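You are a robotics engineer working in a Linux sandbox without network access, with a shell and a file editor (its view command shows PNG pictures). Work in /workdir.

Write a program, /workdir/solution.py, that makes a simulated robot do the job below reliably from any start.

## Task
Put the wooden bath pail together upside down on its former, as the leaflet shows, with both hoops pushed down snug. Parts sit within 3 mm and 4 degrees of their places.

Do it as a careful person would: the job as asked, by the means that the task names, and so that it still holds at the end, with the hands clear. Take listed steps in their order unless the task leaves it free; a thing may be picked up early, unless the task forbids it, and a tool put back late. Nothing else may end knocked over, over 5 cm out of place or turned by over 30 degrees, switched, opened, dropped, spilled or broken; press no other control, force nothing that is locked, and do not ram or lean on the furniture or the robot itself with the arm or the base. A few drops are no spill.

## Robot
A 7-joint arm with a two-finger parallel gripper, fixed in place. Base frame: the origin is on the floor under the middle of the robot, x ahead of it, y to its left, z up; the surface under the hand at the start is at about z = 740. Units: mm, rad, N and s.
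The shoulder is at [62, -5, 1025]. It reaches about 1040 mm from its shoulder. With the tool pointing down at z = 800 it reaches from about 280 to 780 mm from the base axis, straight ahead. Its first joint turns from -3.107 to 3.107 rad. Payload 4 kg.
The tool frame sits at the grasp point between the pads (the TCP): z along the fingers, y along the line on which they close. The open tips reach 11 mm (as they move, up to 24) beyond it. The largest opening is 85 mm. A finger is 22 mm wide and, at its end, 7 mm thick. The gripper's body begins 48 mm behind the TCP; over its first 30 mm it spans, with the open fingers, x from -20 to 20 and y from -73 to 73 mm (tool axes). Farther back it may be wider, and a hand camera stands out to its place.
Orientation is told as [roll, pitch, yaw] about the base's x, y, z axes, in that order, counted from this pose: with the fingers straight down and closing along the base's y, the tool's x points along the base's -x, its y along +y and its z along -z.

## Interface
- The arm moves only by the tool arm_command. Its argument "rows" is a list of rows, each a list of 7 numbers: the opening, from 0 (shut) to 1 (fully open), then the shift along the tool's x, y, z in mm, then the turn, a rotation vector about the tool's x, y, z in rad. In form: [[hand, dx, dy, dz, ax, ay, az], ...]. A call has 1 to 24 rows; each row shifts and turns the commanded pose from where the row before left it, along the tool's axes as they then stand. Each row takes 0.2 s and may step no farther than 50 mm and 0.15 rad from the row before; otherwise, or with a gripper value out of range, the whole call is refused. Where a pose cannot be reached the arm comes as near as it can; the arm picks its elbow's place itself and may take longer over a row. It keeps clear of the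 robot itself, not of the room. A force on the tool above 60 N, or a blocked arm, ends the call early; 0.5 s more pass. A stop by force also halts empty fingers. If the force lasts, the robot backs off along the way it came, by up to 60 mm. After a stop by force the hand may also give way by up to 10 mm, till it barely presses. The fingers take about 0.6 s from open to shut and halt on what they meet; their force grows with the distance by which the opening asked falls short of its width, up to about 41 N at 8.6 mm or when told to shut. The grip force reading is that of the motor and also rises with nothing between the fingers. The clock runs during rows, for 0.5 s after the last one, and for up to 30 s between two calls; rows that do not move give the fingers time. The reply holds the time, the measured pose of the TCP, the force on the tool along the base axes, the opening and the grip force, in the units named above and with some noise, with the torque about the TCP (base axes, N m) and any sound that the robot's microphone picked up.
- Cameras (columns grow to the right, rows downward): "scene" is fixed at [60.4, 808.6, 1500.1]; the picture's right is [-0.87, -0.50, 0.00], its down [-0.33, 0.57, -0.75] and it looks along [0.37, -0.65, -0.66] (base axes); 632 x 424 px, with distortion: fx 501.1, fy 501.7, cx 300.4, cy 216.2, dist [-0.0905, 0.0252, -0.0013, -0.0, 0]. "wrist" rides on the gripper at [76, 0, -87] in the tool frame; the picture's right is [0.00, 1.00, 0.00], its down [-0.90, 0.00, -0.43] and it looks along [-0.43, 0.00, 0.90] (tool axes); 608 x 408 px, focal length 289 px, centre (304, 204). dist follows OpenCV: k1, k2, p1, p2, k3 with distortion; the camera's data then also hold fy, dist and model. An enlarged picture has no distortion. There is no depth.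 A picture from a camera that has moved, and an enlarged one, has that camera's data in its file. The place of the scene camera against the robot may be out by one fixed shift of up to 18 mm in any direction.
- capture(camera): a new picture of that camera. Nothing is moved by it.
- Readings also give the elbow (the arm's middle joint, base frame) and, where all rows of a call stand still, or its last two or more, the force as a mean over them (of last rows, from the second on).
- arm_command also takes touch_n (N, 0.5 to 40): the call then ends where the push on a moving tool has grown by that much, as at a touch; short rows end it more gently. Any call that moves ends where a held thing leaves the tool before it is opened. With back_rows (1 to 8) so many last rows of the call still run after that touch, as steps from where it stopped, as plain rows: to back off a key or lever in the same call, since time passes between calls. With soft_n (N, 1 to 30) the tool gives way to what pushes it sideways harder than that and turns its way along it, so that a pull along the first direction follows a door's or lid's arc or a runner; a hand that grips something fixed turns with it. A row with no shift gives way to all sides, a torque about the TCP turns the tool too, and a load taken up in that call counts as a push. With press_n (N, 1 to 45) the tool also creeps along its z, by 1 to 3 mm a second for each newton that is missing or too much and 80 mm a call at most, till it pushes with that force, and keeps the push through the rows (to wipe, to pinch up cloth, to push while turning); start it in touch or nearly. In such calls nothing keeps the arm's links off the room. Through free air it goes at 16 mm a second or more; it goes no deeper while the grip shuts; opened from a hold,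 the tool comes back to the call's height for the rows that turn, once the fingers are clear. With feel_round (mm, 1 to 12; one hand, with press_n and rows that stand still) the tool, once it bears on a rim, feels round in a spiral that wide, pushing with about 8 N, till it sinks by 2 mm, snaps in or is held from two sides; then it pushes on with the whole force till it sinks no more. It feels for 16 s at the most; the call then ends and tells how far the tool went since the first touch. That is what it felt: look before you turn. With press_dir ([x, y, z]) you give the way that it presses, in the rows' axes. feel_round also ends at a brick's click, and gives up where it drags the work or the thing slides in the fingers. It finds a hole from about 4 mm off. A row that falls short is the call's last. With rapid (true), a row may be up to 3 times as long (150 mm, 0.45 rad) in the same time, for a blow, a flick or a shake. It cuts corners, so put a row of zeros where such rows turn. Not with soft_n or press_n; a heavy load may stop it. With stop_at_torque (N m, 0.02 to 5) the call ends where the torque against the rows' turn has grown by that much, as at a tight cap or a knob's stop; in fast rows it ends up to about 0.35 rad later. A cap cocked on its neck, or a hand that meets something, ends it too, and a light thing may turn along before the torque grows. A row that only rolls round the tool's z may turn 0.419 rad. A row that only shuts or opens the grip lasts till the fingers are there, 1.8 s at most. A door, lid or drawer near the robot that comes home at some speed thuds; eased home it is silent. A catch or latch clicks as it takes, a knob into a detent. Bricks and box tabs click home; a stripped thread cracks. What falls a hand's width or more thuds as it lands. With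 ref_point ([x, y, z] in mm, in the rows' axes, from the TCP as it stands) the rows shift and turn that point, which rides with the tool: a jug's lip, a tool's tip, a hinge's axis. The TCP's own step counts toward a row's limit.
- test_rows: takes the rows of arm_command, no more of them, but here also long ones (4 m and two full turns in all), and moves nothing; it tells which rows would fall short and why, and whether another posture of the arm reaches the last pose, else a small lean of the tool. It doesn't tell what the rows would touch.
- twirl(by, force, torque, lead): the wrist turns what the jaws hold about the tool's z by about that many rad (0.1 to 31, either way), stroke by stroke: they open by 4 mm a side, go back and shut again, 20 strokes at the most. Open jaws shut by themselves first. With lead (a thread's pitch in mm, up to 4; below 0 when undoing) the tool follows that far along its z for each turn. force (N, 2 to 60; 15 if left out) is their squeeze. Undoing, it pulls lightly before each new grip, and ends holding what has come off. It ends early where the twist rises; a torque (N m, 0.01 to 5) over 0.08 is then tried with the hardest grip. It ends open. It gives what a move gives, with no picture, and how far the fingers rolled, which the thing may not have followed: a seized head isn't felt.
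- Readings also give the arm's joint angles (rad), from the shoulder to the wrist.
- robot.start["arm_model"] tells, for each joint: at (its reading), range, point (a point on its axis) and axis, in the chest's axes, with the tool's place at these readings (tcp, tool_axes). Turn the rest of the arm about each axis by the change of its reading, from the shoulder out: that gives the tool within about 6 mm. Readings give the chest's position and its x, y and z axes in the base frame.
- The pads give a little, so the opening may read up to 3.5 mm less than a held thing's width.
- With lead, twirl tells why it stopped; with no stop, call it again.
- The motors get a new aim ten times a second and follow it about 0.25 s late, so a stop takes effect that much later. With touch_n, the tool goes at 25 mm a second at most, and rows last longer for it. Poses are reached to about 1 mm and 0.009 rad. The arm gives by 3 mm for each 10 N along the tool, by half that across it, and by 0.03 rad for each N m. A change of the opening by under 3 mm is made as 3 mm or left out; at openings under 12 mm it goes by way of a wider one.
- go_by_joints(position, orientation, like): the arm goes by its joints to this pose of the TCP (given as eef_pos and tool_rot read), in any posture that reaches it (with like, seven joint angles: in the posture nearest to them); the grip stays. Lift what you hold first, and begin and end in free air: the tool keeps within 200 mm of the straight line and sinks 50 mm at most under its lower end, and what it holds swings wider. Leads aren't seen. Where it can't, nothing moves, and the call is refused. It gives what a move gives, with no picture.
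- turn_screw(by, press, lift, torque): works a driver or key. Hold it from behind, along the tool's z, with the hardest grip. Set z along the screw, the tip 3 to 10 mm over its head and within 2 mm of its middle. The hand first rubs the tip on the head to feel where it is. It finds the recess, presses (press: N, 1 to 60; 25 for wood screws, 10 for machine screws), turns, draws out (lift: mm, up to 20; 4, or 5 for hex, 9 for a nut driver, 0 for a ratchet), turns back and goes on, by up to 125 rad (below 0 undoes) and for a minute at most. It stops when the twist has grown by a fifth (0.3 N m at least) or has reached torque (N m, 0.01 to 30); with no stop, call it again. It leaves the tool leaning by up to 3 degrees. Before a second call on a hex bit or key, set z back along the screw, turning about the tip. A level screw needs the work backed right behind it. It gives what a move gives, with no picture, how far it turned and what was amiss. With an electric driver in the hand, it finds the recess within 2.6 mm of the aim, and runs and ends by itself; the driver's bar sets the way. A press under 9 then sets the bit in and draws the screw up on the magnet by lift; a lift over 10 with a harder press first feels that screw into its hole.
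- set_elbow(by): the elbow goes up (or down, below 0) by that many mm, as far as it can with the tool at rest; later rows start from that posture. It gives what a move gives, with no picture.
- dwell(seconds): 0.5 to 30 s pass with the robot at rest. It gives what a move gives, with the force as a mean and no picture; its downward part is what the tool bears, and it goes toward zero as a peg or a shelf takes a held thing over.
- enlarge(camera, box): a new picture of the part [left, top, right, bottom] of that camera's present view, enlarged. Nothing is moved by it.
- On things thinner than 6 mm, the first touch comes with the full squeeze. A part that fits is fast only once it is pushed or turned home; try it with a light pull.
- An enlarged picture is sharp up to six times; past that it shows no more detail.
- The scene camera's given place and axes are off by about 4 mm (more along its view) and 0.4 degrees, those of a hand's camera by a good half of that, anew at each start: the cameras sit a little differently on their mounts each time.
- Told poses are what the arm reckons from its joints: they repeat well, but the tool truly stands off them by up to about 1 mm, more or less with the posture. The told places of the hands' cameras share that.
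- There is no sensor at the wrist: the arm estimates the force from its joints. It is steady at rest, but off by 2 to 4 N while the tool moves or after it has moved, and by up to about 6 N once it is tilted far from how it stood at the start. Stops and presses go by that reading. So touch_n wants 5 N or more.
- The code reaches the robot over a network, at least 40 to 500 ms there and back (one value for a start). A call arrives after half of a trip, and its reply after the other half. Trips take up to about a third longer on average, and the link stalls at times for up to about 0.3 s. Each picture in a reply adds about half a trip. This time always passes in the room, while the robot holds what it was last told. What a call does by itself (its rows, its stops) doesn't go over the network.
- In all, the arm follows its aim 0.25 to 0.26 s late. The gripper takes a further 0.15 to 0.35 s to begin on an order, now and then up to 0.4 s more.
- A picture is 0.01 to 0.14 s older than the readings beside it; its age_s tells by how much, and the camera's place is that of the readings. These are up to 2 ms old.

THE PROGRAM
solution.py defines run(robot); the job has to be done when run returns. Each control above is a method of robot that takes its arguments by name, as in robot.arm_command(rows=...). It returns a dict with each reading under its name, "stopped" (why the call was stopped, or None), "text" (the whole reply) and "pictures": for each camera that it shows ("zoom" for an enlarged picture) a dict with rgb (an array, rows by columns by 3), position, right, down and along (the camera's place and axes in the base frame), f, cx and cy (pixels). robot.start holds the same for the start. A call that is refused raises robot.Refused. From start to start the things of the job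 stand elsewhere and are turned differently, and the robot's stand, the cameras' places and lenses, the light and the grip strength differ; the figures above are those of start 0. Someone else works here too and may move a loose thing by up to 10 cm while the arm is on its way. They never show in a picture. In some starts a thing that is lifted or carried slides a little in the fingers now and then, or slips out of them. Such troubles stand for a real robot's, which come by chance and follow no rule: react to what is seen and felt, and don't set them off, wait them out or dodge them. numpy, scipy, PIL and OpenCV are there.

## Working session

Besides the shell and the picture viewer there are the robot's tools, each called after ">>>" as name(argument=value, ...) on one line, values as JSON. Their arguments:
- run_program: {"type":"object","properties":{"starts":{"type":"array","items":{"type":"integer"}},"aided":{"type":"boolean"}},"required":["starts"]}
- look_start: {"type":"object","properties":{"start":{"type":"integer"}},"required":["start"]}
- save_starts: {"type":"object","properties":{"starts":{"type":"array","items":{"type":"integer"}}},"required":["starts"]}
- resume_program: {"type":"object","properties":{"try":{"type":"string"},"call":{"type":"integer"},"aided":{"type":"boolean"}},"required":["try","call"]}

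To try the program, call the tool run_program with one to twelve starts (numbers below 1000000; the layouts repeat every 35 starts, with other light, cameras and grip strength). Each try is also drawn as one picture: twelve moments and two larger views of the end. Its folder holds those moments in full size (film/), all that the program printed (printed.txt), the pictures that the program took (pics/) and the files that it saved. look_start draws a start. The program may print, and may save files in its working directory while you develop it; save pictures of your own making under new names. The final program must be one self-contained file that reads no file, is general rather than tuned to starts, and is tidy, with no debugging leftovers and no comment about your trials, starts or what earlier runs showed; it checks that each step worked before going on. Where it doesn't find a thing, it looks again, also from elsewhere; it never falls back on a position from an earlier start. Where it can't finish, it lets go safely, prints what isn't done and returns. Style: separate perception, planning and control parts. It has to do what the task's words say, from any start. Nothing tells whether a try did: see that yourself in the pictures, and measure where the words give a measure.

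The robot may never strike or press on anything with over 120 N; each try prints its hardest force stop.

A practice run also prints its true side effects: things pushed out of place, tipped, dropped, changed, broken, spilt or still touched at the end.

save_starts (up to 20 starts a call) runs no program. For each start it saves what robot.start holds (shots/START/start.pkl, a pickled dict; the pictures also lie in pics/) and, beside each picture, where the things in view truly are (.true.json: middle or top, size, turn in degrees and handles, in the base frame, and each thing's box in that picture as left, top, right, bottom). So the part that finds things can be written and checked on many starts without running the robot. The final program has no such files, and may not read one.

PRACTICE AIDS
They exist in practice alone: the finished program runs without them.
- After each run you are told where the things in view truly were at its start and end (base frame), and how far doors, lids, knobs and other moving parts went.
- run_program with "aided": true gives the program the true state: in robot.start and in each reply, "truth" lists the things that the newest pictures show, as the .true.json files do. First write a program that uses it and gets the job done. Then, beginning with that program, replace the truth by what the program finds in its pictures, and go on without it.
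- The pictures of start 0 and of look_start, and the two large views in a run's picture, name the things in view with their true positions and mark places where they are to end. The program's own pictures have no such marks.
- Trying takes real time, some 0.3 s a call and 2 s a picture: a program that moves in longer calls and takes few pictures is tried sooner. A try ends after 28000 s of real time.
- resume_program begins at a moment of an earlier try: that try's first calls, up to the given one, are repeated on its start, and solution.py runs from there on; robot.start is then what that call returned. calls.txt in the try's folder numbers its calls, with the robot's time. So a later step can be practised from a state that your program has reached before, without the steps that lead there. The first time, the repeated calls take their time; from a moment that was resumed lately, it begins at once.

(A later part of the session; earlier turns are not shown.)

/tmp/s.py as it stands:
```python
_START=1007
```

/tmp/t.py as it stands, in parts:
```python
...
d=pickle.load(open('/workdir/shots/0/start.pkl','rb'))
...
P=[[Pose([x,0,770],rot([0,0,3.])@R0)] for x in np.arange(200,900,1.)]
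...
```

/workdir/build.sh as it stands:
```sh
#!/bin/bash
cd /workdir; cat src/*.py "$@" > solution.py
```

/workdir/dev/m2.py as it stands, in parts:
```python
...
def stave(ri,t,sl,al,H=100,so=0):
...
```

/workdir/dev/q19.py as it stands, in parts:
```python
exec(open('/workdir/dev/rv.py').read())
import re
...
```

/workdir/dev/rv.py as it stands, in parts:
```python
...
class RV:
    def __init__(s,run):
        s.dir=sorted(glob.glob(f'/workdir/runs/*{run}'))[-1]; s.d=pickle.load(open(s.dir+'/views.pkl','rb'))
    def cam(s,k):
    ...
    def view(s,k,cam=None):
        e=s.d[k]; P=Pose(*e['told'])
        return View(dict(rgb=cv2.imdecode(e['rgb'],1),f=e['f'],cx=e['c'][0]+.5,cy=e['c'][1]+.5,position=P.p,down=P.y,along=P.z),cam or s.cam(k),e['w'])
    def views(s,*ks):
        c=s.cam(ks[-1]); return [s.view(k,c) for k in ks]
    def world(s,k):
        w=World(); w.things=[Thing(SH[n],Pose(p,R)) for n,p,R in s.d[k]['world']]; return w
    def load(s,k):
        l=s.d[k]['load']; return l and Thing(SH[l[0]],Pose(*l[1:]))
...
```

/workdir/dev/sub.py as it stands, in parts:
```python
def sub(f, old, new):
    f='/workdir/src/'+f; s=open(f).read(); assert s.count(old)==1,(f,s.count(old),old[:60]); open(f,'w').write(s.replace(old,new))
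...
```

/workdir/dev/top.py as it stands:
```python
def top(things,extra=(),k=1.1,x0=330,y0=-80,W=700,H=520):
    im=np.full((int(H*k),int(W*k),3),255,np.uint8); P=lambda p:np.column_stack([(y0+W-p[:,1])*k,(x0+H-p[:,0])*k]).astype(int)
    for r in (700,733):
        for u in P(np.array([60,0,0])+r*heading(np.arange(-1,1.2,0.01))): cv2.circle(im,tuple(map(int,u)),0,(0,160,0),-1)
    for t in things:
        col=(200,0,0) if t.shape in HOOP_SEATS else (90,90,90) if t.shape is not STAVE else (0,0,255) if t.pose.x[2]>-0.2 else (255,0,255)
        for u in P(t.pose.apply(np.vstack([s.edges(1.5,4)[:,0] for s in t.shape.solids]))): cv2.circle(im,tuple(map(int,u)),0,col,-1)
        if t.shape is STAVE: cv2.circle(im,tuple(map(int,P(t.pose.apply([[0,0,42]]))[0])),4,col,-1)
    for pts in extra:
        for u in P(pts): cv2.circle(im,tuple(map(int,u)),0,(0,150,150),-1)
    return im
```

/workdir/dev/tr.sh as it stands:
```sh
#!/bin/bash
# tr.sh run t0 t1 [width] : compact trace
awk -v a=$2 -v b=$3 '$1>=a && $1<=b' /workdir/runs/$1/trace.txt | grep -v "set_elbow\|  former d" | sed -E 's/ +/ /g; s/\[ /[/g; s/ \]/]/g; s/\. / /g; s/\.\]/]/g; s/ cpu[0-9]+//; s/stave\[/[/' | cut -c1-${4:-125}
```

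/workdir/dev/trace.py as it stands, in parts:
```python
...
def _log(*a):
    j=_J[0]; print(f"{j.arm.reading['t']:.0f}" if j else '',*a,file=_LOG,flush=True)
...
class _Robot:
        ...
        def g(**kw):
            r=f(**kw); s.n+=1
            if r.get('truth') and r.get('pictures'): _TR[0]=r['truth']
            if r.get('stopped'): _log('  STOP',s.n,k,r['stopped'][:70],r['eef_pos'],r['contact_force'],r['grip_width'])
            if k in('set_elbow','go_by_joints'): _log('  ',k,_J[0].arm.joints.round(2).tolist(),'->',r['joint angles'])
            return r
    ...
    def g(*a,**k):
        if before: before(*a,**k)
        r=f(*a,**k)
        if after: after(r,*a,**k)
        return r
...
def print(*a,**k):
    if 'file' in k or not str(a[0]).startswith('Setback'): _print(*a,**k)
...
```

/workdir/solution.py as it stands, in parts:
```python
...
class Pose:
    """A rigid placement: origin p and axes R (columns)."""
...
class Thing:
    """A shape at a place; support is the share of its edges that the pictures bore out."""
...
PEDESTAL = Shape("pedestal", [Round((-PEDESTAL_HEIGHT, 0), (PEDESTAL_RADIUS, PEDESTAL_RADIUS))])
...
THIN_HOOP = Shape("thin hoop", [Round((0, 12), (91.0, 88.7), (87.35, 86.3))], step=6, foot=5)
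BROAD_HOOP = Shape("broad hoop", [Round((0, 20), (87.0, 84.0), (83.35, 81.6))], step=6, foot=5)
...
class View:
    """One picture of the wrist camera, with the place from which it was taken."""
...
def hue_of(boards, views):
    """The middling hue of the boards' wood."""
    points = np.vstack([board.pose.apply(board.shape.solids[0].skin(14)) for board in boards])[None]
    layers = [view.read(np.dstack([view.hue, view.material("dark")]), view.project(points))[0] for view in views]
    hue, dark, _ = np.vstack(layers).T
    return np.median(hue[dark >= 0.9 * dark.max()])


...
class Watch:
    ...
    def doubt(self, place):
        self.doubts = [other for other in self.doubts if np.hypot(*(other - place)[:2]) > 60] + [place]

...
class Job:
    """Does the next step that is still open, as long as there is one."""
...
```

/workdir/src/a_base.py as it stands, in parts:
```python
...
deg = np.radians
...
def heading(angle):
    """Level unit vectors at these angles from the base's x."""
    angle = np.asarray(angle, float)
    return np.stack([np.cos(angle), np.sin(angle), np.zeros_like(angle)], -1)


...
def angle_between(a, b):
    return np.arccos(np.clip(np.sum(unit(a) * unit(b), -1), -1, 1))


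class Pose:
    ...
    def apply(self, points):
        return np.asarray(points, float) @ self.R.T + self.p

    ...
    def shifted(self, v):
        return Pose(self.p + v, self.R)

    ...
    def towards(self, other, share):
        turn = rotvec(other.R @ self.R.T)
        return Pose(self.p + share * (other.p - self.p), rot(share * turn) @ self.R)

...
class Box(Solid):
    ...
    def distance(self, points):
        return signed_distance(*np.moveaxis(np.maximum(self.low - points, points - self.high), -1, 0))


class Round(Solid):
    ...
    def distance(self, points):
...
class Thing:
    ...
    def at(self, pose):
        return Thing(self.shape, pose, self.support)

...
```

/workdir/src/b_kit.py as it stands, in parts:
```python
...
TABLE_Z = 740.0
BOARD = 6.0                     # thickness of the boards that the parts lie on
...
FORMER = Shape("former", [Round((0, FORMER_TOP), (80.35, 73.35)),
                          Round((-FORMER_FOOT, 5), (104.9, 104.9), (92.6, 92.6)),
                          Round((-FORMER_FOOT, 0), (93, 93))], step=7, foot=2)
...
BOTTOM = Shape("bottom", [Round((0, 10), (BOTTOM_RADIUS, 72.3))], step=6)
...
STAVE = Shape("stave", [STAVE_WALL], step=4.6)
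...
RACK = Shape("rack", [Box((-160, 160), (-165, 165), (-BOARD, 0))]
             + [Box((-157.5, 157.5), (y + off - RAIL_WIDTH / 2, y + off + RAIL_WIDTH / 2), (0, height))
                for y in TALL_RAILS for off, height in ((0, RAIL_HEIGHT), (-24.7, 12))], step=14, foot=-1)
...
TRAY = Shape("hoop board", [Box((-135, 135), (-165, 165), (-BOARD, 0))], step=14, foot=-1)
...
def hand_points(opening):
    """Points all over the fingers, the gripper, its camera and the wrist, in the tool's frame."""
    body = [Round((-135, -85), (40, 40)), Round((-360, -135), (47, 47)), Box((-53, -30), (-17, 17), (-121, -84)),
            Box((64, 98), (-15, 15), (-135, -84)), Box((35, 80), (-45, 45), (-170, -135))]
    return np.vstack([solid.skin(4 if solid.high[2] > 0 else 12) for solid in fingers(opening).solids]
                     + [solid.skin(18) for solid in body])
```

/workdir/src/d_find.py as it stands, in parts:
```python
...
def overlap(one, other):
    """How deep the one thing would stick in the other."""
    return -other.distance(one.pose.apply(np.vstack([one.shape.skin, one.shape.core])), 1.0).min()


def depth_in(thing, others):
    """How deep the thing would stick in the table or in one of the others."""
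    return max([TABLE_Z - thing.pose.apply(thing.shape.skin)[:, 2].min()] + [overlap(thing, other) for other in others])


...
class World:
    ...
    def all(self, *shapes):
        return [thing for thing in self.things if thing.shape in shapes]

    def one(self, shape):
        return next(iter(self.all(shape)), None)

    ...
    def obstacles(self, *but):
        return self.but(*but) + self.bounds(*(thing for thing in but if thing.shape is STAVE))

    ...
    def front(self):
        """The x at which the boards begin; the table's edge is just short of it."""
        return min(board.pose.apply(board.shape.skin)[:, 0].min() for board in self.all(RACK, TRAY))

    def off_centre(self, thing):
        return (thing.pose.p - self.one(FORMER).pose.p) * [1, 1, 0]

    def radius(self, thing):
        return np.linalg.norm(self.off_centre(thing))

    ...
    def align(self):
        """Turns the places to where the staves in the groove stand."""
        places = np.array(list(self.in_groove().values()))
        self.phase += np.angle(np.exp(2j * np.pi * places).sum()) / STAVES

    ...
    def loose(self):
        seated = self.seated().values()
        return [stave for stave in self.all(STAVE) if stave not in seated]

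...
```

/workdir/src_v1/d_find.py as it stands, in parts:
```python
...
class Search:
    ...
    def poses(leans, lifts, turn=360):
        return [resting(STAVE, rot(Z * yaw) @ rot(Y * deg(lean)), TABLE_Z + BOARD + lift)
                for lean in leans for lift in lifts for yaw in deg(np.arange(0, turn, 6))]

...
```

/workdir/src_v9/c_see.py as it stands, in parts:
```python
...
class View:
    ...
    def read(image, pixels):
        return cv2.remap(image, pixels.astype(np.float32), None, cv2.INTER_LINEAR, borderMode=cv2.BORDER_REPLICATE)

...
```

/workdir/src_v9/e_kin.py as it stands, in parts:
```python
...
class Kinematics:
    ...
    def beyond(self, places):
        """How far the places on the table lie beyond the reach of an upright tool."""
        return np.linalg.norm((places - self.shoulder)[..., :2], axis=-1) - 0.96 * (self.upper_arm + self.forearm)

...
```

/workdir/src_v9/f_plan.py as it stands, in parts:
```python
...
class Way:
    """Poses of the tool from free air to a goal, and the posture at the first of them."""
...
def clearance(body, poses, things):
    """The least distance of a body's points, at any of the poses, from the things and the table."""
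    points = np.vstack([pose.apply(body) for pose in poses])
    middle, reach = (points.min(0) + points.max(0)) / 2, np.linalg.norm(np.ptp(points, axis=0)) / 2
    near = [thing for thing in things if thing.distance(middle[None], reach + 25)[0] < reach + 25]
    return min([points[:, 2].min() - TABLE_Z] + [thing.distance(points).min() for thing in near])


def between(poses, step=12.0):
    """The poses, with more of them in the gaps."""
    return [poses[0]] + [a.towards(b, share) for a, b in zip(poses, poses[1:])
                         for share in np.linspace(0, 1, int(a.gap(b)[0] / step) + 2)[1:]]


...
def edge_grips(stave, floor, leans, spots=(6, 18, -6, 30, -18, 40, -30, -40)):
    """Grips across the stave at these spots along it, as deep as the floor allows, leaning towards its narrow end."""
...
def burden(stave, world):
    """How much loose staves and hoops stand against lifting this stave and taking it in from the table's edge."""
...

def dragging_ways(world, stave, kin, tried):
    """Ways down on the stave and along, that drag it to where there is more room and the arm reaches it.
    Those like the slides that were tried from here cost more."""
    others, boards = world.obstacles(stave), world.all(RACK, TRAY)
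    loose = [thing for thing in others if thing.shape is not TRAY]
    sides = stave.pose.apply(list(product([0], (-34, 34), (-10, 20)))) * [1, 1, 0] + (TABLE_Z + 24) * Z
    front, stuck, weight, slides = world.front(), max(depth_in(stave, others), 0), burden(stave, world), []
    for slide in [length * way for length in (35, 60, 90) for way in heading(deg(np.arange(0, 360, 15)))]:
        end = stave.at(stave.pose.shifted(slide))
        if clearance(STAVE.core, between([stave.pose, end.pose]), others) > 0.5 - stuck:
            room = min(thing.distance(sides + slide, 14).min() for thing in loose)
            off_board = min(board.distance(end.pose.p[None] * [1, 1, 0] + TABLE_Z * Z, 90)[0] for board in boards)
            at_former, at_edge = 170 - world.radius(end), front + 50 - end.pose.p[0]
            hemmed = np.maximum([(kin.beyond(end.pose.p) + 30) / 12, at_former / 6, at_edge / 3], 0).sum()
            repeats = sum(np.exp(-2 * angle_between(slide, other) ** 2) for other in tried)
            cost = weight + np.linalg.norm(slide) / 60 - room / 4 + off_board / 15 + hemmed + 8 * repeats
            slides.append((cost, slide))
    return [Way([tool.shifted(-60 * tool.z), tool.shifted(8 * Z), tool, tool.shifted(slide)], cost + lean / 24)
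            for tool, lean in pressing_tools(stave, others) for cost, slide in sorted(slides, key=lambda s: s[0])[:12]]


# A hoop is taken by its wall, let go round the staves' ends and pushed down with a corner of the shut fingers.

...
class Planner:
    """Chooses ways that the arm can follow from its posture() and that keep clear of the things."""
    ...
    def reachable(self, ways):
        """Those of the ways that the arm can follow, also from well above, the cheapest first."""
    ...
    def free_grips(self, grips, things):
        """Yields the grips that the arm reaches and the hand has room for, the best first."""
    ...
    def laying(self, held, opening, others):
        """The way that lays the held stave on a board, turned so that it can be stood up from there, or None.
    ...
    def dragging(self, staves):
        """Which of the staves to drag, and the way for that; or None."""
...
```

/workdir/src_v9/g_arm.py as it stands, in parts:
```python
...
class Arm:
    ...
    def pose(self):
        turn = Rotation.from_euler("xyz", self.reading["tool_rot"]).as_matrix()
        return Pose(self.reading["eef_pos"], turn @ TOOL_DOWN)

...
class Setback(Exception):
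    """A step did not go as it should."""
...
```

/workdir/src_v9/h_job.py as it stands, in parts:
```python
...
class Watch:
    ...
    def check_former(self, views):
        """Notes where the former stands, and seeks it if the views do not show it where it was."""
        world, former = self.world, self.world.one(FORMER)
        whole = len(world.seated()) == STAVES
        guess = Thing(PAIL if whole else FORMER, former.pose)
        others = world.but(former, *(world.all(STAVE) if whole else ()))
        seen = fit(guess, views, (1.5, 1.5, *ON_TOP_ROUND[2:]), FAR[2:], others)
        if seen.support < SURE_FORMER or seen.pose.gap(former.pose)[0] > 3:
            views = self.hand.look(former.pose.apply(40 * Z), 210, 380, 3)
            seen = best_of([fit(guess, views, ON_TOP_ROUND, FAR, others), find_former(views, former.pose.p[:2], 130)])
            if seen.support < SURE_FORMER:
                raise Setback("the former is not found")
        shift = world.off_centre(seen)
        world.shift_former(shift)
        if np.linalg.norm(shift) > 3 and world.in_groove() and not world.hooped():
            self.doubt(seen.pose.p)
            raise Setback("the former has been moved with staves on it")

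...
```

```bash
cd /workdir && grep -B2 "former d" runs/038_start1033/trace.txt | grep -A2 set_stave | tail -12 | cut -c1-120; python3 dev/rv.py 038_start1013 "[121,123,125,127,129,131]" 3 540; cp v/a.png v/b.png; dev/tr.sh 038_start1013 325 400 130; dev/tr.sh 038_start1013 843 930 130
```

```text
--
436 == set_stave_down call 239 pic 69 cpu42
440   inhand stave[504.9 126.9 830.7] t0.7 s0.63 y100 d [-0.2 -0.1  0.9] [-0.1  0.1 -0. ]
440   former d[ 0. -0.] s0.59
--
471 == set_stave_down call 260 pic 74 cpu43
476   inhand stave[506.3 -88.2 832. ] t0.7 s0.80 y-100 d [-0.1 -0.1  0.9] [-0.2  0.1  0. ]
476   former d[-1.1  1.8] s0.39
--
612 == set_stave_down call 330 pic 92 cpu55
617   inhand stave[503.9 -86.3 833.1] t0.7 s0.76 y-100 d [ 0.3 -0.4  0.2] [ 0.1  0.5 -0.2]
617   former d[-0.1  0.4] s0.41
325 put [480.8 82.4 807.2] t0.1 s0.86 r78.9 y90
325 == move_stave call 199 pic 59
330 confirm [382 445.3 796] t0.5 s0.90 y-178 d [0.2 -0.1 -0]
330 take open30 w9.3 cost0.1 z [-10 0 -99] at [-4.3 0 64.4]
333 ease None [-0.1 -0.5 -0.1] F [0.6 -0.5 0.3]
338 holding 9.2 9.2
338 == set_stave_down call 205 pic 60
338 STOP 206 arm_command stopped in row 14: the held thing left the tool; the commanded pose is [417.8, 88.2, 896.5] [-1.3, 0.9, -
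341 SETBACK the stave slipped out of the fingers
341 == recover call 206 pic 60
342 == check_boards call 207 pic 60
342 == overview call 207 pic 60
355 put hoop board[493.2 -279.5 746] t0.0 s0.59
355 put rack[523.3 323.5 746] t0.0 s0.53
355 == review call 215 pic 64
369 put rack[523.3 323.5 746] t0.0 s0.53
369 put [528.3 68 807.7] t1.3 s0.79 r80.1 y55
369 put [480.7 81.9 807.5] t0.4 s0.79 r78.3 y90
369 found [371.7 123.8 747.2] t95.2 s0.82 y11 hollow
369 == move_stave call 222 pic 67
369 == review call 222 pic 67
384 put [371.5 123.8 746.8] t95.1 s0.81 y11 hollow
384 == move_stave call 228 pic 70
384 == review call 228 pic 70
396 put rack[523.3 323.5 746] t0.0 s0.53
396 put [516.7 395.2 766] t77.0 s0.84 y104 up
396 put [511.4 349.2 760.5] t78.9 s0.82 y133 up
396 == move_stave call 234 pic 73
856 put [376.4 123.5 745.9] t95.1 s0.79 y-39 hollow
856 == move_stave call 476 pic 142
865 confirm [376 123.9 745.8] t95.1 s0.79 y-38 hollow d [-0.4 0.4 -0.1]
865 take open64 w52.6 cost2.3 z [-0 -1 -100] at [-14.3 0 -7.5]
869 ease None [-0 0.1 0.7] F [-0.8 0.9 1.5]
874 holding 53.2 53.2
874 == set_stave_down call 482 pic 143
877 inhand [570.5 298.7 796.7] t98.2 s0.84 y9 hollow d [0 0.1 1.9] [-1.6 -2.9 1.3]
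884 ease None [0 -0.1 0] F [-0.3 -0.2 0.1]
884 put [571.1 297.9 752.5] t94.9 s0.84 y1 hollow
888 == review call 489 pic 144
898 put rack[525.4 326.9 746] t0.0 s0.68
898 put [571.1 296.5 751.9] t95.1 s0.77 y3 hollow
898 == move_stave call 495 pic 147
904 confirm [570.8 296.7 751.8] t94.8 s0.77 y1 hollow d [-0.4 0.2 -0.1]
904 take open63 w52.0 cost2.7 z [41 1 -91] at [-18.7 -0 13]
909 ease None [-0 0.4 0.8] F [0.5 -2.2 -1.9]
912 holding 51.6 51.6
912 == set_stave_down call 501 pic 148
922 inhand [469 452 847.3] t0.7 s0.92 y1 d [-0.2 -0.5 1] [-0 -0.1 0.2]
929 ease None [0.3 -0 0.4] F [-1.6 -1.3 0.1]
930 ease None [0.4 0.3 0.3] F [-0.3 -1.9 0.1]
```

View /workdir/v/b.png

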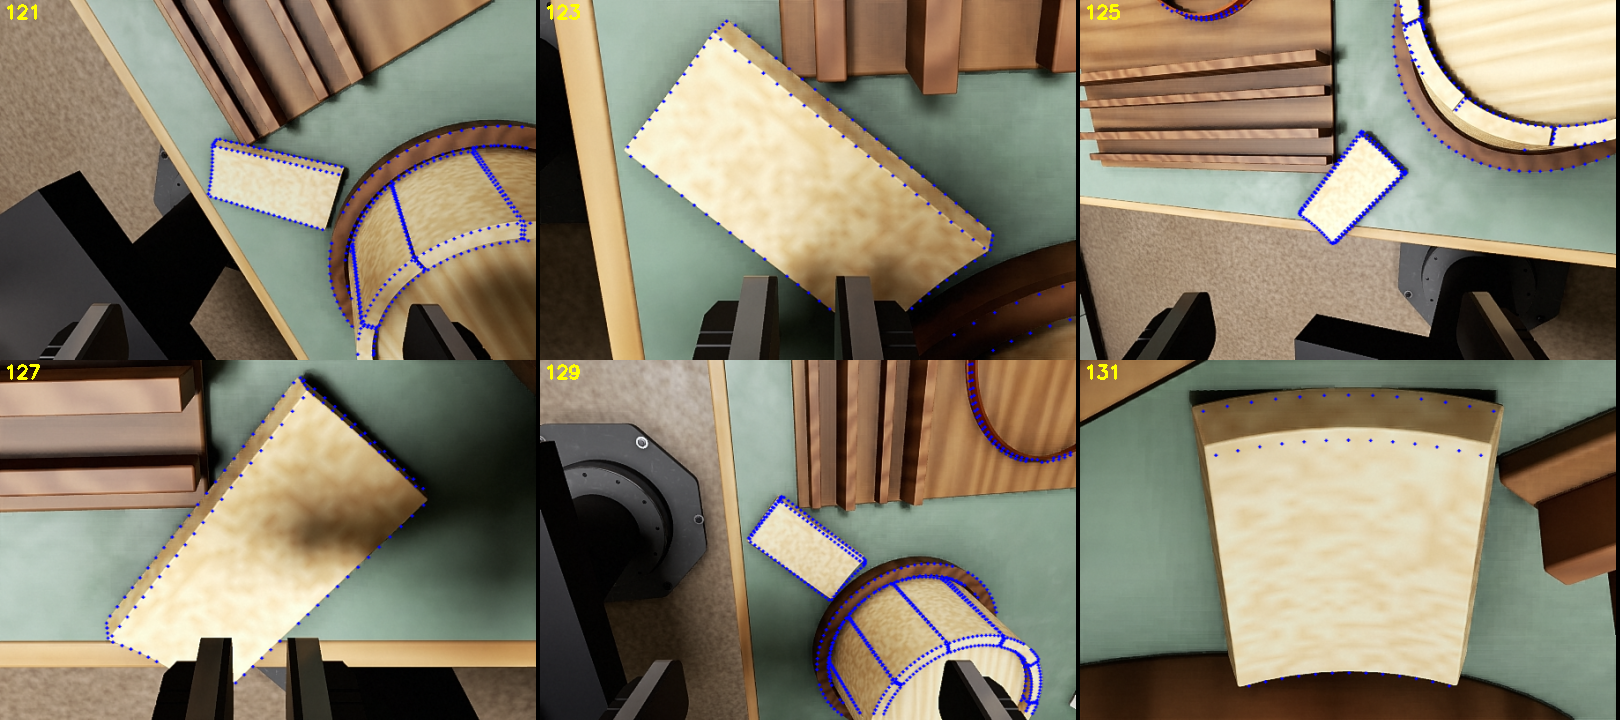

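```bash
cd /workdir && cat > /tmp/d.py <<'E'
exec(open('/workdir/dev/rv.py').read())
r=RV('038_start1013')
for k in (123,127):
    w=r.world(k); w.align(); s=w.loose()[0]; P=Planner(kin,w,lambda:r.d[k]['q']); floor=w.all(RACK,TRAY,BOTTOM); o=w.obstacles(s)
    print(k,len(w.loose()),s.pose.p,s.pose.z,w.front())
    for lean in (0,-10,24):
      out=[]
      for spot in (40,30,18,6,-6,-18,-30,-40):
        G=edge_grips(s,floor,(lean,),(spot,)); R=P.reachable([g.way for g in G])
        c=[(round(clearance(hand_points(g.opening),[g.way.goal],o),1)) for g in G if g.way in R]
        F=list(P.free_grips(edge_grips(s,floor,(lean,),(spot,)),o))
        out.append(f"{spot}:{len(G)}/{len(R)}/{max(c) if c else None}/{len(F)}"+('L' if F and P.laying(F[0].held,F[0].opening,o) else ''))
      print(' ',lean,*out)
E
python3 /tmp/d.py; python3 dev/rv.py 038_start1033 "[70,75,93]" 3 540
```

```text
123 1 [371.41 123.56 746.33] [-0.75  0.66 -0.09] 326.61419292025505
  0 40:0/0/None/0 30:0/0/None/0 18:0/0/None/0 6:0/0/None/0 -6:0/0/None/0 -18:0/0/None/0 -30:0/0/None/0 -40:0/0/None/0
  -10 40:0/0/None/0 30:0/0/None/0 18:0/0/None/0 6:0/0/None/0 -6:0/0/None/0 -18:0/0/None/0 -30:0/0/None/0 -40:0/0/None/0
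  24 40:0/0/None/0 30:0/0/None/0 18:0/0/None/0 6:0/0/None/0 -6:0/0/None/0 -18:0/0/None/0 -30:0/0/None/0 -40:0/0/None/0
127 1 [346.14 147.89 746.48] [-0.75  0.65 -0.09] 326.61419292025505
  0 40:0/0/None/0 30:0/0/None/0 18:0/0/None/0 6:0/0/None/0 -6:0/0/None/0 -18:0/0/None/0 -30:0/0/None/0 -40:0/0/None/0
  -10 40:0/0/None/0 30:0/0/None/0 18:0/0/None/0 6:0/0/None/0 -6:0/0/None/0 -18:0/0/None/0 -30:0/0/None/0 -40:0/0/None/0
  24 40:0/0/None/0 30:0/0/None/0 18:0/0/None/0 6:0/0/None/0 -6:0/0/None/0 -18:0/0/None/0 -30:0/0/None/0 -40:0/0/None/0
```

View /workdir/v/a.png

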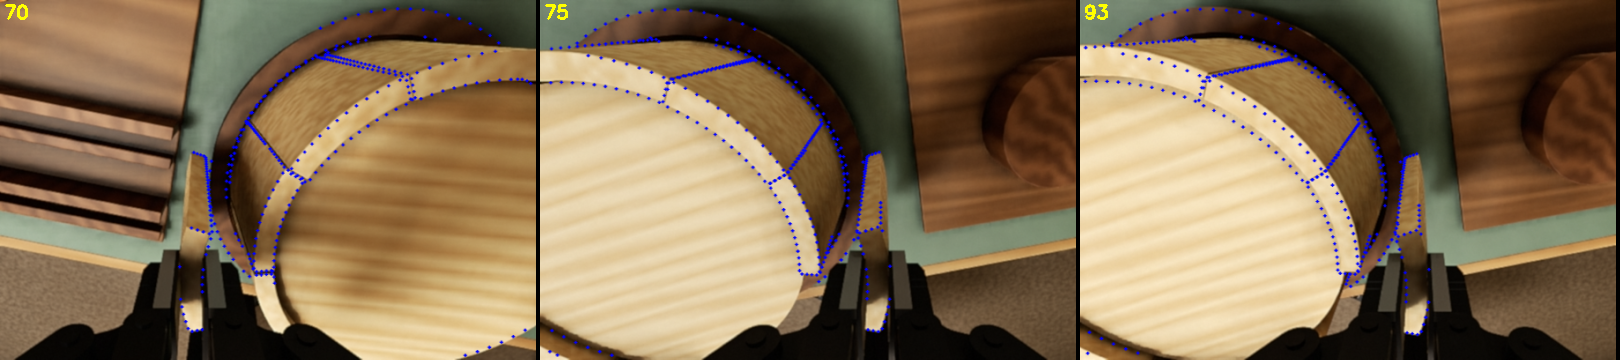

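```bash
cd /workdir && python3 - <<'E'
exec(open('/workdir/dev/sub.py').read())
sub('h_job.py','''                raise Setback("the former is not found")
        shift = world.off_centre(seen)
''','''                raise Setback("the former is not found")
        else:
            seen.pose = former.pose.towards(seen.pose, np.interp(seen.support, (0.38, 0.55), (0, 1)))
        shift = world.off_centre(seen)
''')
between('f_plan.py','def dragging_ways','''    return [Way([tool.shifted(-60 * tool.z)''','''def unease(stave, world, kin, others):
    """How bad this place is for a lying stave: with no room at its sides, astride a board's edge or far off the
    boards, out of reach, or close to the former or the table's edge."""
    boards, place = world.all(RACK, TRAY), stave.pose.p * [1, 1, 0] + TABLE_Z * Z
    sides = stave.pose.apply(list(product([0], (-34, 34), (-10, 20)))) * [1, 1, 0] + TABLE_Z * Z
    room = min(thing.distance(sides + 24 * Z, 14).min() for thing in others)
    astride = np.ptp(np.min([board.distance(sides + BOARD / 2 * Z, 10) for board in boards], 0))
    off_board = min(board.distance(place[None], 90)[0] for board in boards)
    hemmed = (kin.beyond(place) + 30) / 12, (170 - world.radius(stave)) / 6, (world.front() + 50 - place[0]) / 3
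    return (astride - room) / 4 + off_board / 15 + np.maximum(hemmed, 0).sum()


def dragging_ways(world, stave, kin, tried):
    """Ways down on the stave and along, that drag it to a better place. Those like the slides that were tried
    from here cost more."""
    others = world.obstacles(stave)
    stuck, weight, slides = max(depth_in(stave, others), 0), burden(stave, world), []
    brink = min(world.front(), stave.pose.p[0])
    for length, way in product((20, 35, 60, 90), heading(deg(np.arange(0, 360, 15)))):
        end = stave.at(stave.pose.shifted(length * way))
        if (clearance(STAVE.core, between([stave.pose, end.pose]), others) > 0.5 - stuck
                and end.pose.p[0] >= brink and overlap(end, world.one(FORMER)) < -0.99):
            repeats = sum(np.exp(-2 * angle_between(way, other) ** 2) for other in tried)
            slides.append((weight + abs(length - 35) / 60 + unease(end, world, kin, others) + 8 * repeats, length * way))
''')
E
sed -n '/^def dragging_ways/,/^# A hoop/p' src/f_plan.py; awk 'length>120{print FILENAME": "FNR}' src/*.py; cat > /tmp/d.py <<'E'
exec(open('/workdir/dev/rv.py').read())
new=dragging_ways
s=open('/workdir/src_v9/f_plan.py').read(); exec(s[s.index('def dragging_ways'):s.index('# A hoop is taken')]); old=dragging_ways
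for d in sorted(glob.glob('/workdir/runs/0[23]*_*')):
    if not os.path.exists(d+'/trace.txt') or not os.path.exists(d+'/views.pkl'): continue
    L=[l.split() for l in open(d+'/trace.txt') if '== drag' in l]
    if not L: continue
    r=RV(d.split('/')[-1])
    for l in L[:3]:
        k=int(l[6])
        try: w=r.world(k)
        except Exception: continue
        w.align(); v=r.view(k); s=min(w.loose(),key=lambda s:np.linalg.norm(s.pose.p-v.tool.apply(84*Z))); P=Planner(kin,w,lambda:r.d[k]['q']); out=[]
        for dragging_ways in (old,new):
            t=time.time(); c=P.dragging([s]); out.append(c and (c[1].poses[-1].p-c[1].poses[-2].p)[:2].round())
        print(d[14:],k,s.pose.p.round(),round(w.front()),*out,round(time.time()-t,1))
E
python3 /tmp/d.py
```

```text
def dragging_ways(world, stave, kin, tried):
    """Ways down on the stave and along, that drag it to a better place. Those like the slides that were tried
    from here cost more."""
    others = world.obstacles(stave)
    stuck, weight, slides = max(depth_in(stave, others), 0), burden(stave, world), []
    brink = min(world.front(), stave.pose.p[0])
    for length, way in product((20, 35, 60, 90), heading(deg(np.arange(0, 360, 15)))):
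        end = stave.at(stave.pose.shifted(length * way))
        if (clearance(STAVE.core, between([stave.pose, end.pose]), others) > 0.5 - stuck
                and end.pose.p[0] >= brink and overlap(end, world.one(FORMER)) < -0.99):
            repeats = sum(np.exp(-2 * angle_between(way, other) ** 2) for other in tried)
            slides.append((weight + abs(length - 35) / 60 + unease(end, world, kin, others) + 8 * repeats, length * way))
    return [Way([tool.shifted(-60 * tool.z), tool.shifted(8 * Z), tool, tool.shifted(slide)], cost + lean / 24)
            for tool, lean in pressing_tools(stave, others) for cost, slide in sorted(slides, key=lambda s: s[0])[:12]]


# A hoop is taken by its wall, let go round the staves' ends and pushed down with a corner of the shut fingers.
src/f_plan.py: 272
021_start3 72 [560. 563. 752.] 390 [-16. -58.] [-16. -58.] 0.5
023_start19 65 [640. 454. 752.] 478 [  0. -90.] [  0. -90.] 0.5
025_start107 98 [511. 135. 762.] 381 [ 87. -23.] [ 87. -23.] 0.6
025_start107 144 [530. 215. 756.] 381 [ 30. -52.] [ 17. -10.] 0.6
025_start109 120 [496. 250. 763.] 437 [34.  9.] [ -5. -19.] 0.6
025_start109 178 [536. 487. 783.] 436 [  0. -35.] [  0. -35.] 0.4
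025_start109 182 [537. 483. 782.] 436 [  0. -35.] [  0. -35.] 0.4
025_start111 628 [589. 182. 769.] 470 [18. 30.] [20.  0.] 0.5
025_start111 632 [590. 182. 769.] 470 [34. -9.] [20.  0.] 0.6
025_start111 636 [603. 180. 770.] 470 [ 9. 34.] [20.  0.] 0.6
025_start113 309 [516. 491. 770.] 352 [-25.  25.] [-25.  25.] 0.5
025_start113 313 [515. 492. 771.] 352 [-25.  25.] [-25.  25.] 0.5
025_start113 317 [516. 492. 769.] 352 [-25.  25.] [-25.  25.] 0.5
025_start129 199 [525. 303. 766.] 364 [ 18. -30.] [ 25. -25.] 0.6
025_start129 203 [532. 300. 752.] 364 [ 18. -30.] [ 10. -17.] 0.6
025_start129 225 [440. 507. 770.] 364 [-9. 34.] [-9. 34.] 0.4
025_start136 202 [709.  58. 749.] 488 [25. 25.] [25. 25.] 0.6
025_start139 109 [501. 378. 759.] 322 [30. 52.] [30. 52.] 0.6
025_start139 133 [473. 351. 752.] 322 [ 18. -30.] [ 18. -30.] 0.6
026_start143 111 [560. 564. 752.] 390 [-16. -58.] [-16. -58.] 0.5
026_start160 104 [611. 439. 752.] 455 [18. 30.] [17. 10.] 0.4
026_start160 108 [630. 469. 753.] 455 [-25. -25.] [  0. -20.] 0.5
026_start160 116 [607. 445. 752.] 455 [34.  9.] [20.  0.] 0.4
026_start161 148 [519.  45. 747.] 426 [-35.   0.] [-35.   0.] 0.5
026_start161 168 [543.  46. 759.] 426 [-60.   0.] [-60.   0.] 0.5
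026_start161 359 [669. 552. 778.] 426 [-45. -78.] [-45. -78.] 0.4
026_start169 148 [513. 344. 752.] 368 [35.  0.] [35.  0.] 0.6
029_start213 114 [562. 562. 752.] 391 [-16. -58.] [-16. -58.] 0.5
029_start239 119 [513. 344. 752.] 366 [35.  0.] [35.  0.] 0.6
037_start1017 138 [443.  43. 855.] 381 [-16. -58.] [-10.  17.] 0.6
037_start1018 227 [560. 563. 752.] 390 [-16. -58.] [-16. -58.] 0.5
038_start1009 136 [513. 345. 753.] 366 [35.  0.] [35.  0.] 0.6
038_start1013 123 [371. 124. 746.] 327 [-25.  25.] [-10. -17.] 0.6
038_start1013 127 [346. 148. 746.] 327 [ 25. -25.] [ 25. -25.] 0.6
038_start1018 123 [560. 562. 752.] 390 [-16. -58.] [-16. -58.] 0.5
038_start1034 94 [639. 454. 752.] 477 [  0. -90.] [  0. -90.] 0.5
```

```bash
cd /workdir && python3 - <<'E'
exec(open('/workdir/dev/sub.py').read())
sub('f_plan.py','''    hemmed = (kin.beyond(place) + 30) / 12, (170 - world.radius(stave)) / 6, (world.front() + 50 - place[0]) / 3
''','''    hemmed = [(kin.beyond(place) + 30) / 12, (world.front() + 50 - place[0]) / 3, (170 - world.radius(stave)) / 6,
              4 - world.one(FORMER).distance(stave.pose.apply(STAVE.skin)).min()]
''')
between('f_plan.py','    for length, way in product((20, 35','''    return [Way([tool.shifted(-60 * tool.z)''','''    for (length, cost), way in product(((20, 1), (35, 0), (60, 0.4), (90, 0.9)), heading(deg(np.arange(0, 360, 15)))):
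        end = stave.at(stave.pose.shifted(length * way))
        if end.pose.p[0] >= brink and clearance(STAVE.core, between([stave.pose, end.pose]), others) > 0.5 - stuck:
            repeats = sum(np.exp(-2 * angle_between(way, other) ** 2) for other in tried)
            slides.append((cost + weight + unease(end, world, kin, others) + 8 * repeats, length * way))
''')
E
awk 'length>120{print FILENAME": "FNR}' src/*.py; python3 /tmp/d.py | awk '{print}' | sed -E 's/ +/ /g; s/\[ /[/g' | awk -F'] ' '{n=split($0,a,"\\["); x=a[n-1]; y=a[n]; sub(/\].*/,"",x); sub(/\].*/,"",y); if(x!=y) print}'; ls shots; echo "_START=1023" > /tmp/s.py
```

```text
025_start107 144 [530. 215. 756.] 381 [30. -52.] [17. -10.] 0.6
025_start109 120 [496. 250. 763.] 437 [34. 9.] [-5. -19.] 0.5
025_start111 636 [603. 180. 770.] 470 [9. 34.] [20. 0.] 0.6
025_start129 199 [525. 303. 766.] 364 [18. -30.] [25. -25.] 0.6
026_start160 104 [611. 439. 752.] 455 [18. 30.] [17. 10.] 0.4
026_start160 108 [630. 469. 753.] 455 [-25. -25.] [0. -20.] 0.5
026_start160 116 [607. 445. 752.] 455 [34. 9.] [20. 0.] 0.4
037_start1017 138 [443. 43. 855.] 381 [-16. -58.] [-10. 17.] 0.6
038_start1013 123 [371. 124. 746.] 327 [-25. 25.] [-14. -14.] 0.6
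0
1
10
1005
1007
1009
11
12
13
14
15
16
17
18
19
2
20
21
22
23
24
25
26
27
28
29
3
30
31
32
33
34
4
5
6
7
8
9
```

>>> save_starts(starts=[1023,1013])

```text
shots/1023: start.pkl, pics/000_scene.true.json, pics/000_wrist.true.json
shots/1013: start.pkl, pics/000_scene.true.json, pics/000_wrist.true.json
```

```bash
cd /workdir && cat > dev/warm.py <<'E'

# ---- warm start from an earlier try (dev only): _START, _RUN, _PIC
def run(robot):
    st=_pk.load(open(f"/workdir/shots/{_START}/start.pkl",'rb')); D=_pk.load(open(f"/workdir/runs/{_RUN}/views.pkl",'rb')); e=D[_PIC]
    r=_Robot(robot); r.start=st; j=Job(r); _J[0]=j; a=j.arm; a.reading=robot.dwell(seconds=0.5); a.aim=a.pose; a.opening=float(min(a.width,85))
    SH={x.name:x for x in (FORMER,RACK,TRAY,THIN_HOOP,BROAD_HOOP,BOTTOM,STAVE,PEDESTAL)}
    j.world.things=[Thing(SH[n],Pose(p,R)) for n,p,R in e['world']]; j.world.align(); j.hand.camera.error=Pose(*e['cam'][2:])
    vs=[View(dict(rgb=cv2.imdecode(x['rgb'],1),f=x['f'],cx=x['c'][0]+.5,cy=x['c'][1]+.5,position=x['told'][0],down=x['told'][1][:,1],along=x['told'][1][:,2]),j.hand.camera,x['w']) for x in D[:4]]
    j.hand.camera.board_hue=hue_of(j.world.all(RACK,TRAY),vs); j.watch.doubt(a.aim.p)
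    try: j.run()
    except Exception: _log(_tb.format_exc()); print(_tb.format_exc()[-600:])
    _pk.dump(_VIEWS,open('views.pkl','wb')); print('t',round(j.arm.reading['t']),'calls',j.hand.robot.n,'pics',len(_VIEWS),'cpu',round(_tm.process_time()))
E
echo "_START=1023; _RUN='038_start1023'; _PIC=106" > /tmp/s.py; ./build.sh dev/trace.py dev/warm.py /tmp/s.py; python3 -c "import ast;ast.parse(open('solution.py').read())"
```

```text
(no output)
```

>>> resume_program(try="038_start1023", call=361)

```text
start 1023: the program ran to its end; ended at 1034 s after 172 calls; force stops 0; side effects: none; picture: runs/040_start1023/film.png
truly, at the start (base frame, mm): pail former middle [535.0, 98.0, 789.0], turned -2.0 degrees; pail bottom middle [470.0, -120.0, 791.0], turned -90.0 degrees; pail stave middle [417.0, 539.0, 796.0], turned -177.0 degrees; pail stave middle [421.0, 476.0, 796.0], turned -177.0 degrees; pail stave middle [425.0, 413.0, 796.0], turned -177.0 degrees; pail stave middle [429.0, 350.0, 796.0], turned -177.0 degrees; pail stave middle [432.0, 288.0, 796.0], turned -177.0 degrees; pail stave middle [477.0, 543.0, 796.0], turned -177.0 degrees; pail stave middle [481.0, 480.0, 796.0], turned -177.0 degrees; pail stave middle [547.0, 521.0, 752.0], turned -11.0 degrees; pail stave middle [488.0, 354.0, 796.0], turned -177.0 degrees; pail stave middle [492.0, 291.0, 796.0], turned -177.0 degrees; thin copper hoop middle [629.0, 386.0, 752.0], turned -87.0 degrees; broad copper hoop middle [650.0, -257.0, 756.0], turned 119.0 degrees; stave rack middle [561.0, 421.0, 758.0], turned -87.0 degrees
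truly, at the end (base frame, mm): pail former middle [535.0, 98.0, 789.0], turned -2.0 degrees; pail bottom middle [535.0, 98.0, 843.0], turned -70.0 degrees; pail stave middle [460.0, 75.0, 808.0], turned -163.0 degrees; pail stave middle [490.0, 163.0, 808.0], turned 125.0 degrees; pail stave middle [582.0, 161.0, 808.0], turned 53.0 degrees; pail stave middle [610.0, 121.0, 808.0], turned 17.0 degrees; pail stave middle [580.0, 34.0, 808.0], turned -55.0 degrees; pail stave middle [461.0, 124.0, 808.0], turned 161.0 degrees; pail stave middle [536.0, 177.0, 809.0], turned 89.0 degrees; pail stave middle [487.0, 36.0, 808.0], turned -127.0 degrees; pail stave middle [609.0, 73.0, 808.0], turned -19.0 degrees; pail stave middle [533.0, 20.0, 808.0], turned -91.0 degrees; thin copper hoop middle [535.0, 99.0, 782.0], turned -76.0 degrees; broad copper hoop middle [535.0, 98.0, 830.0], turned 139.0 degrees; stave rack middle [561.0, 421.0, 758.0], turned -87.0 degrees; hoop board middle [555.0, -165.0, 763.0], turned -90.0 degrees
The pail is together.
t 1034 calls 171 pics 47 cpu 21
```

```bash
cd /workdir; dev/tr.sh 040_start1023 0 830 120 | grep -v "ease\|put \[[4-6][0-9.]* [0-9.]* 80"; cp -r src src_v10; ./build.sh dev/trace.py
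```

```text
691 == review call 0 pic 0
702 found [756 -31.4 745.7] t85.1 s0.72 y71 up
702 == move_stave call 6 pic 3
702 == review call 6 pic 3
716 put [756.1 -31.2 745.6] t85.1 s0.84 y71 up
716 == move_stave call 12 pic 6
721 confirm [756.8 -30.5 745.6] t85.3 s0.84 y74 up d [0.7 0.7 -0]
721 take open62 w50.7 cost5.1 z [9 40 -91] at [19.5 -0 41]
730 holding 49.9 49.9
730 == set_stave_down call 18 pic 7
737 inhand [482 416.7 845.1] t0.6 s0.91 y-177 d [0.1 0.1 2.4] [0.4 -0 0.3]
746 put [483.7 416.3 797] t0.5 s0.91 y-177
750 == review call 28 pic 8
762 put rack[560.4 420.8 746] t0.0 s0.00
762 put [485.9 416.7 796.1] t3.7 s0.82 y-176
762 == move_stave call 34 pic 11
767 confirm [485.3 416.7 796.1] t3.7 s0.82 y-177 d [-0.6 -0 -0]
767 take open30 w9.3 cost0.1 z [-15 -1 -99] at [-4.3 0 64.4]
775 holding 9.2 9.2
775 == set_stave_down call 40 pic 12
782 inhand [469.4 9.5 832] t0.8 s0.71 y-125 d [-0.2 0.1 0.6] [0.4 0.3 -0.1]
796 == review call 55 pic 16
807 == look_ring_over call 61 pic 19
807 == review call 61 pic 19
829 == take_round call 72 pic 23
829 == locate call 72 pic 23
```

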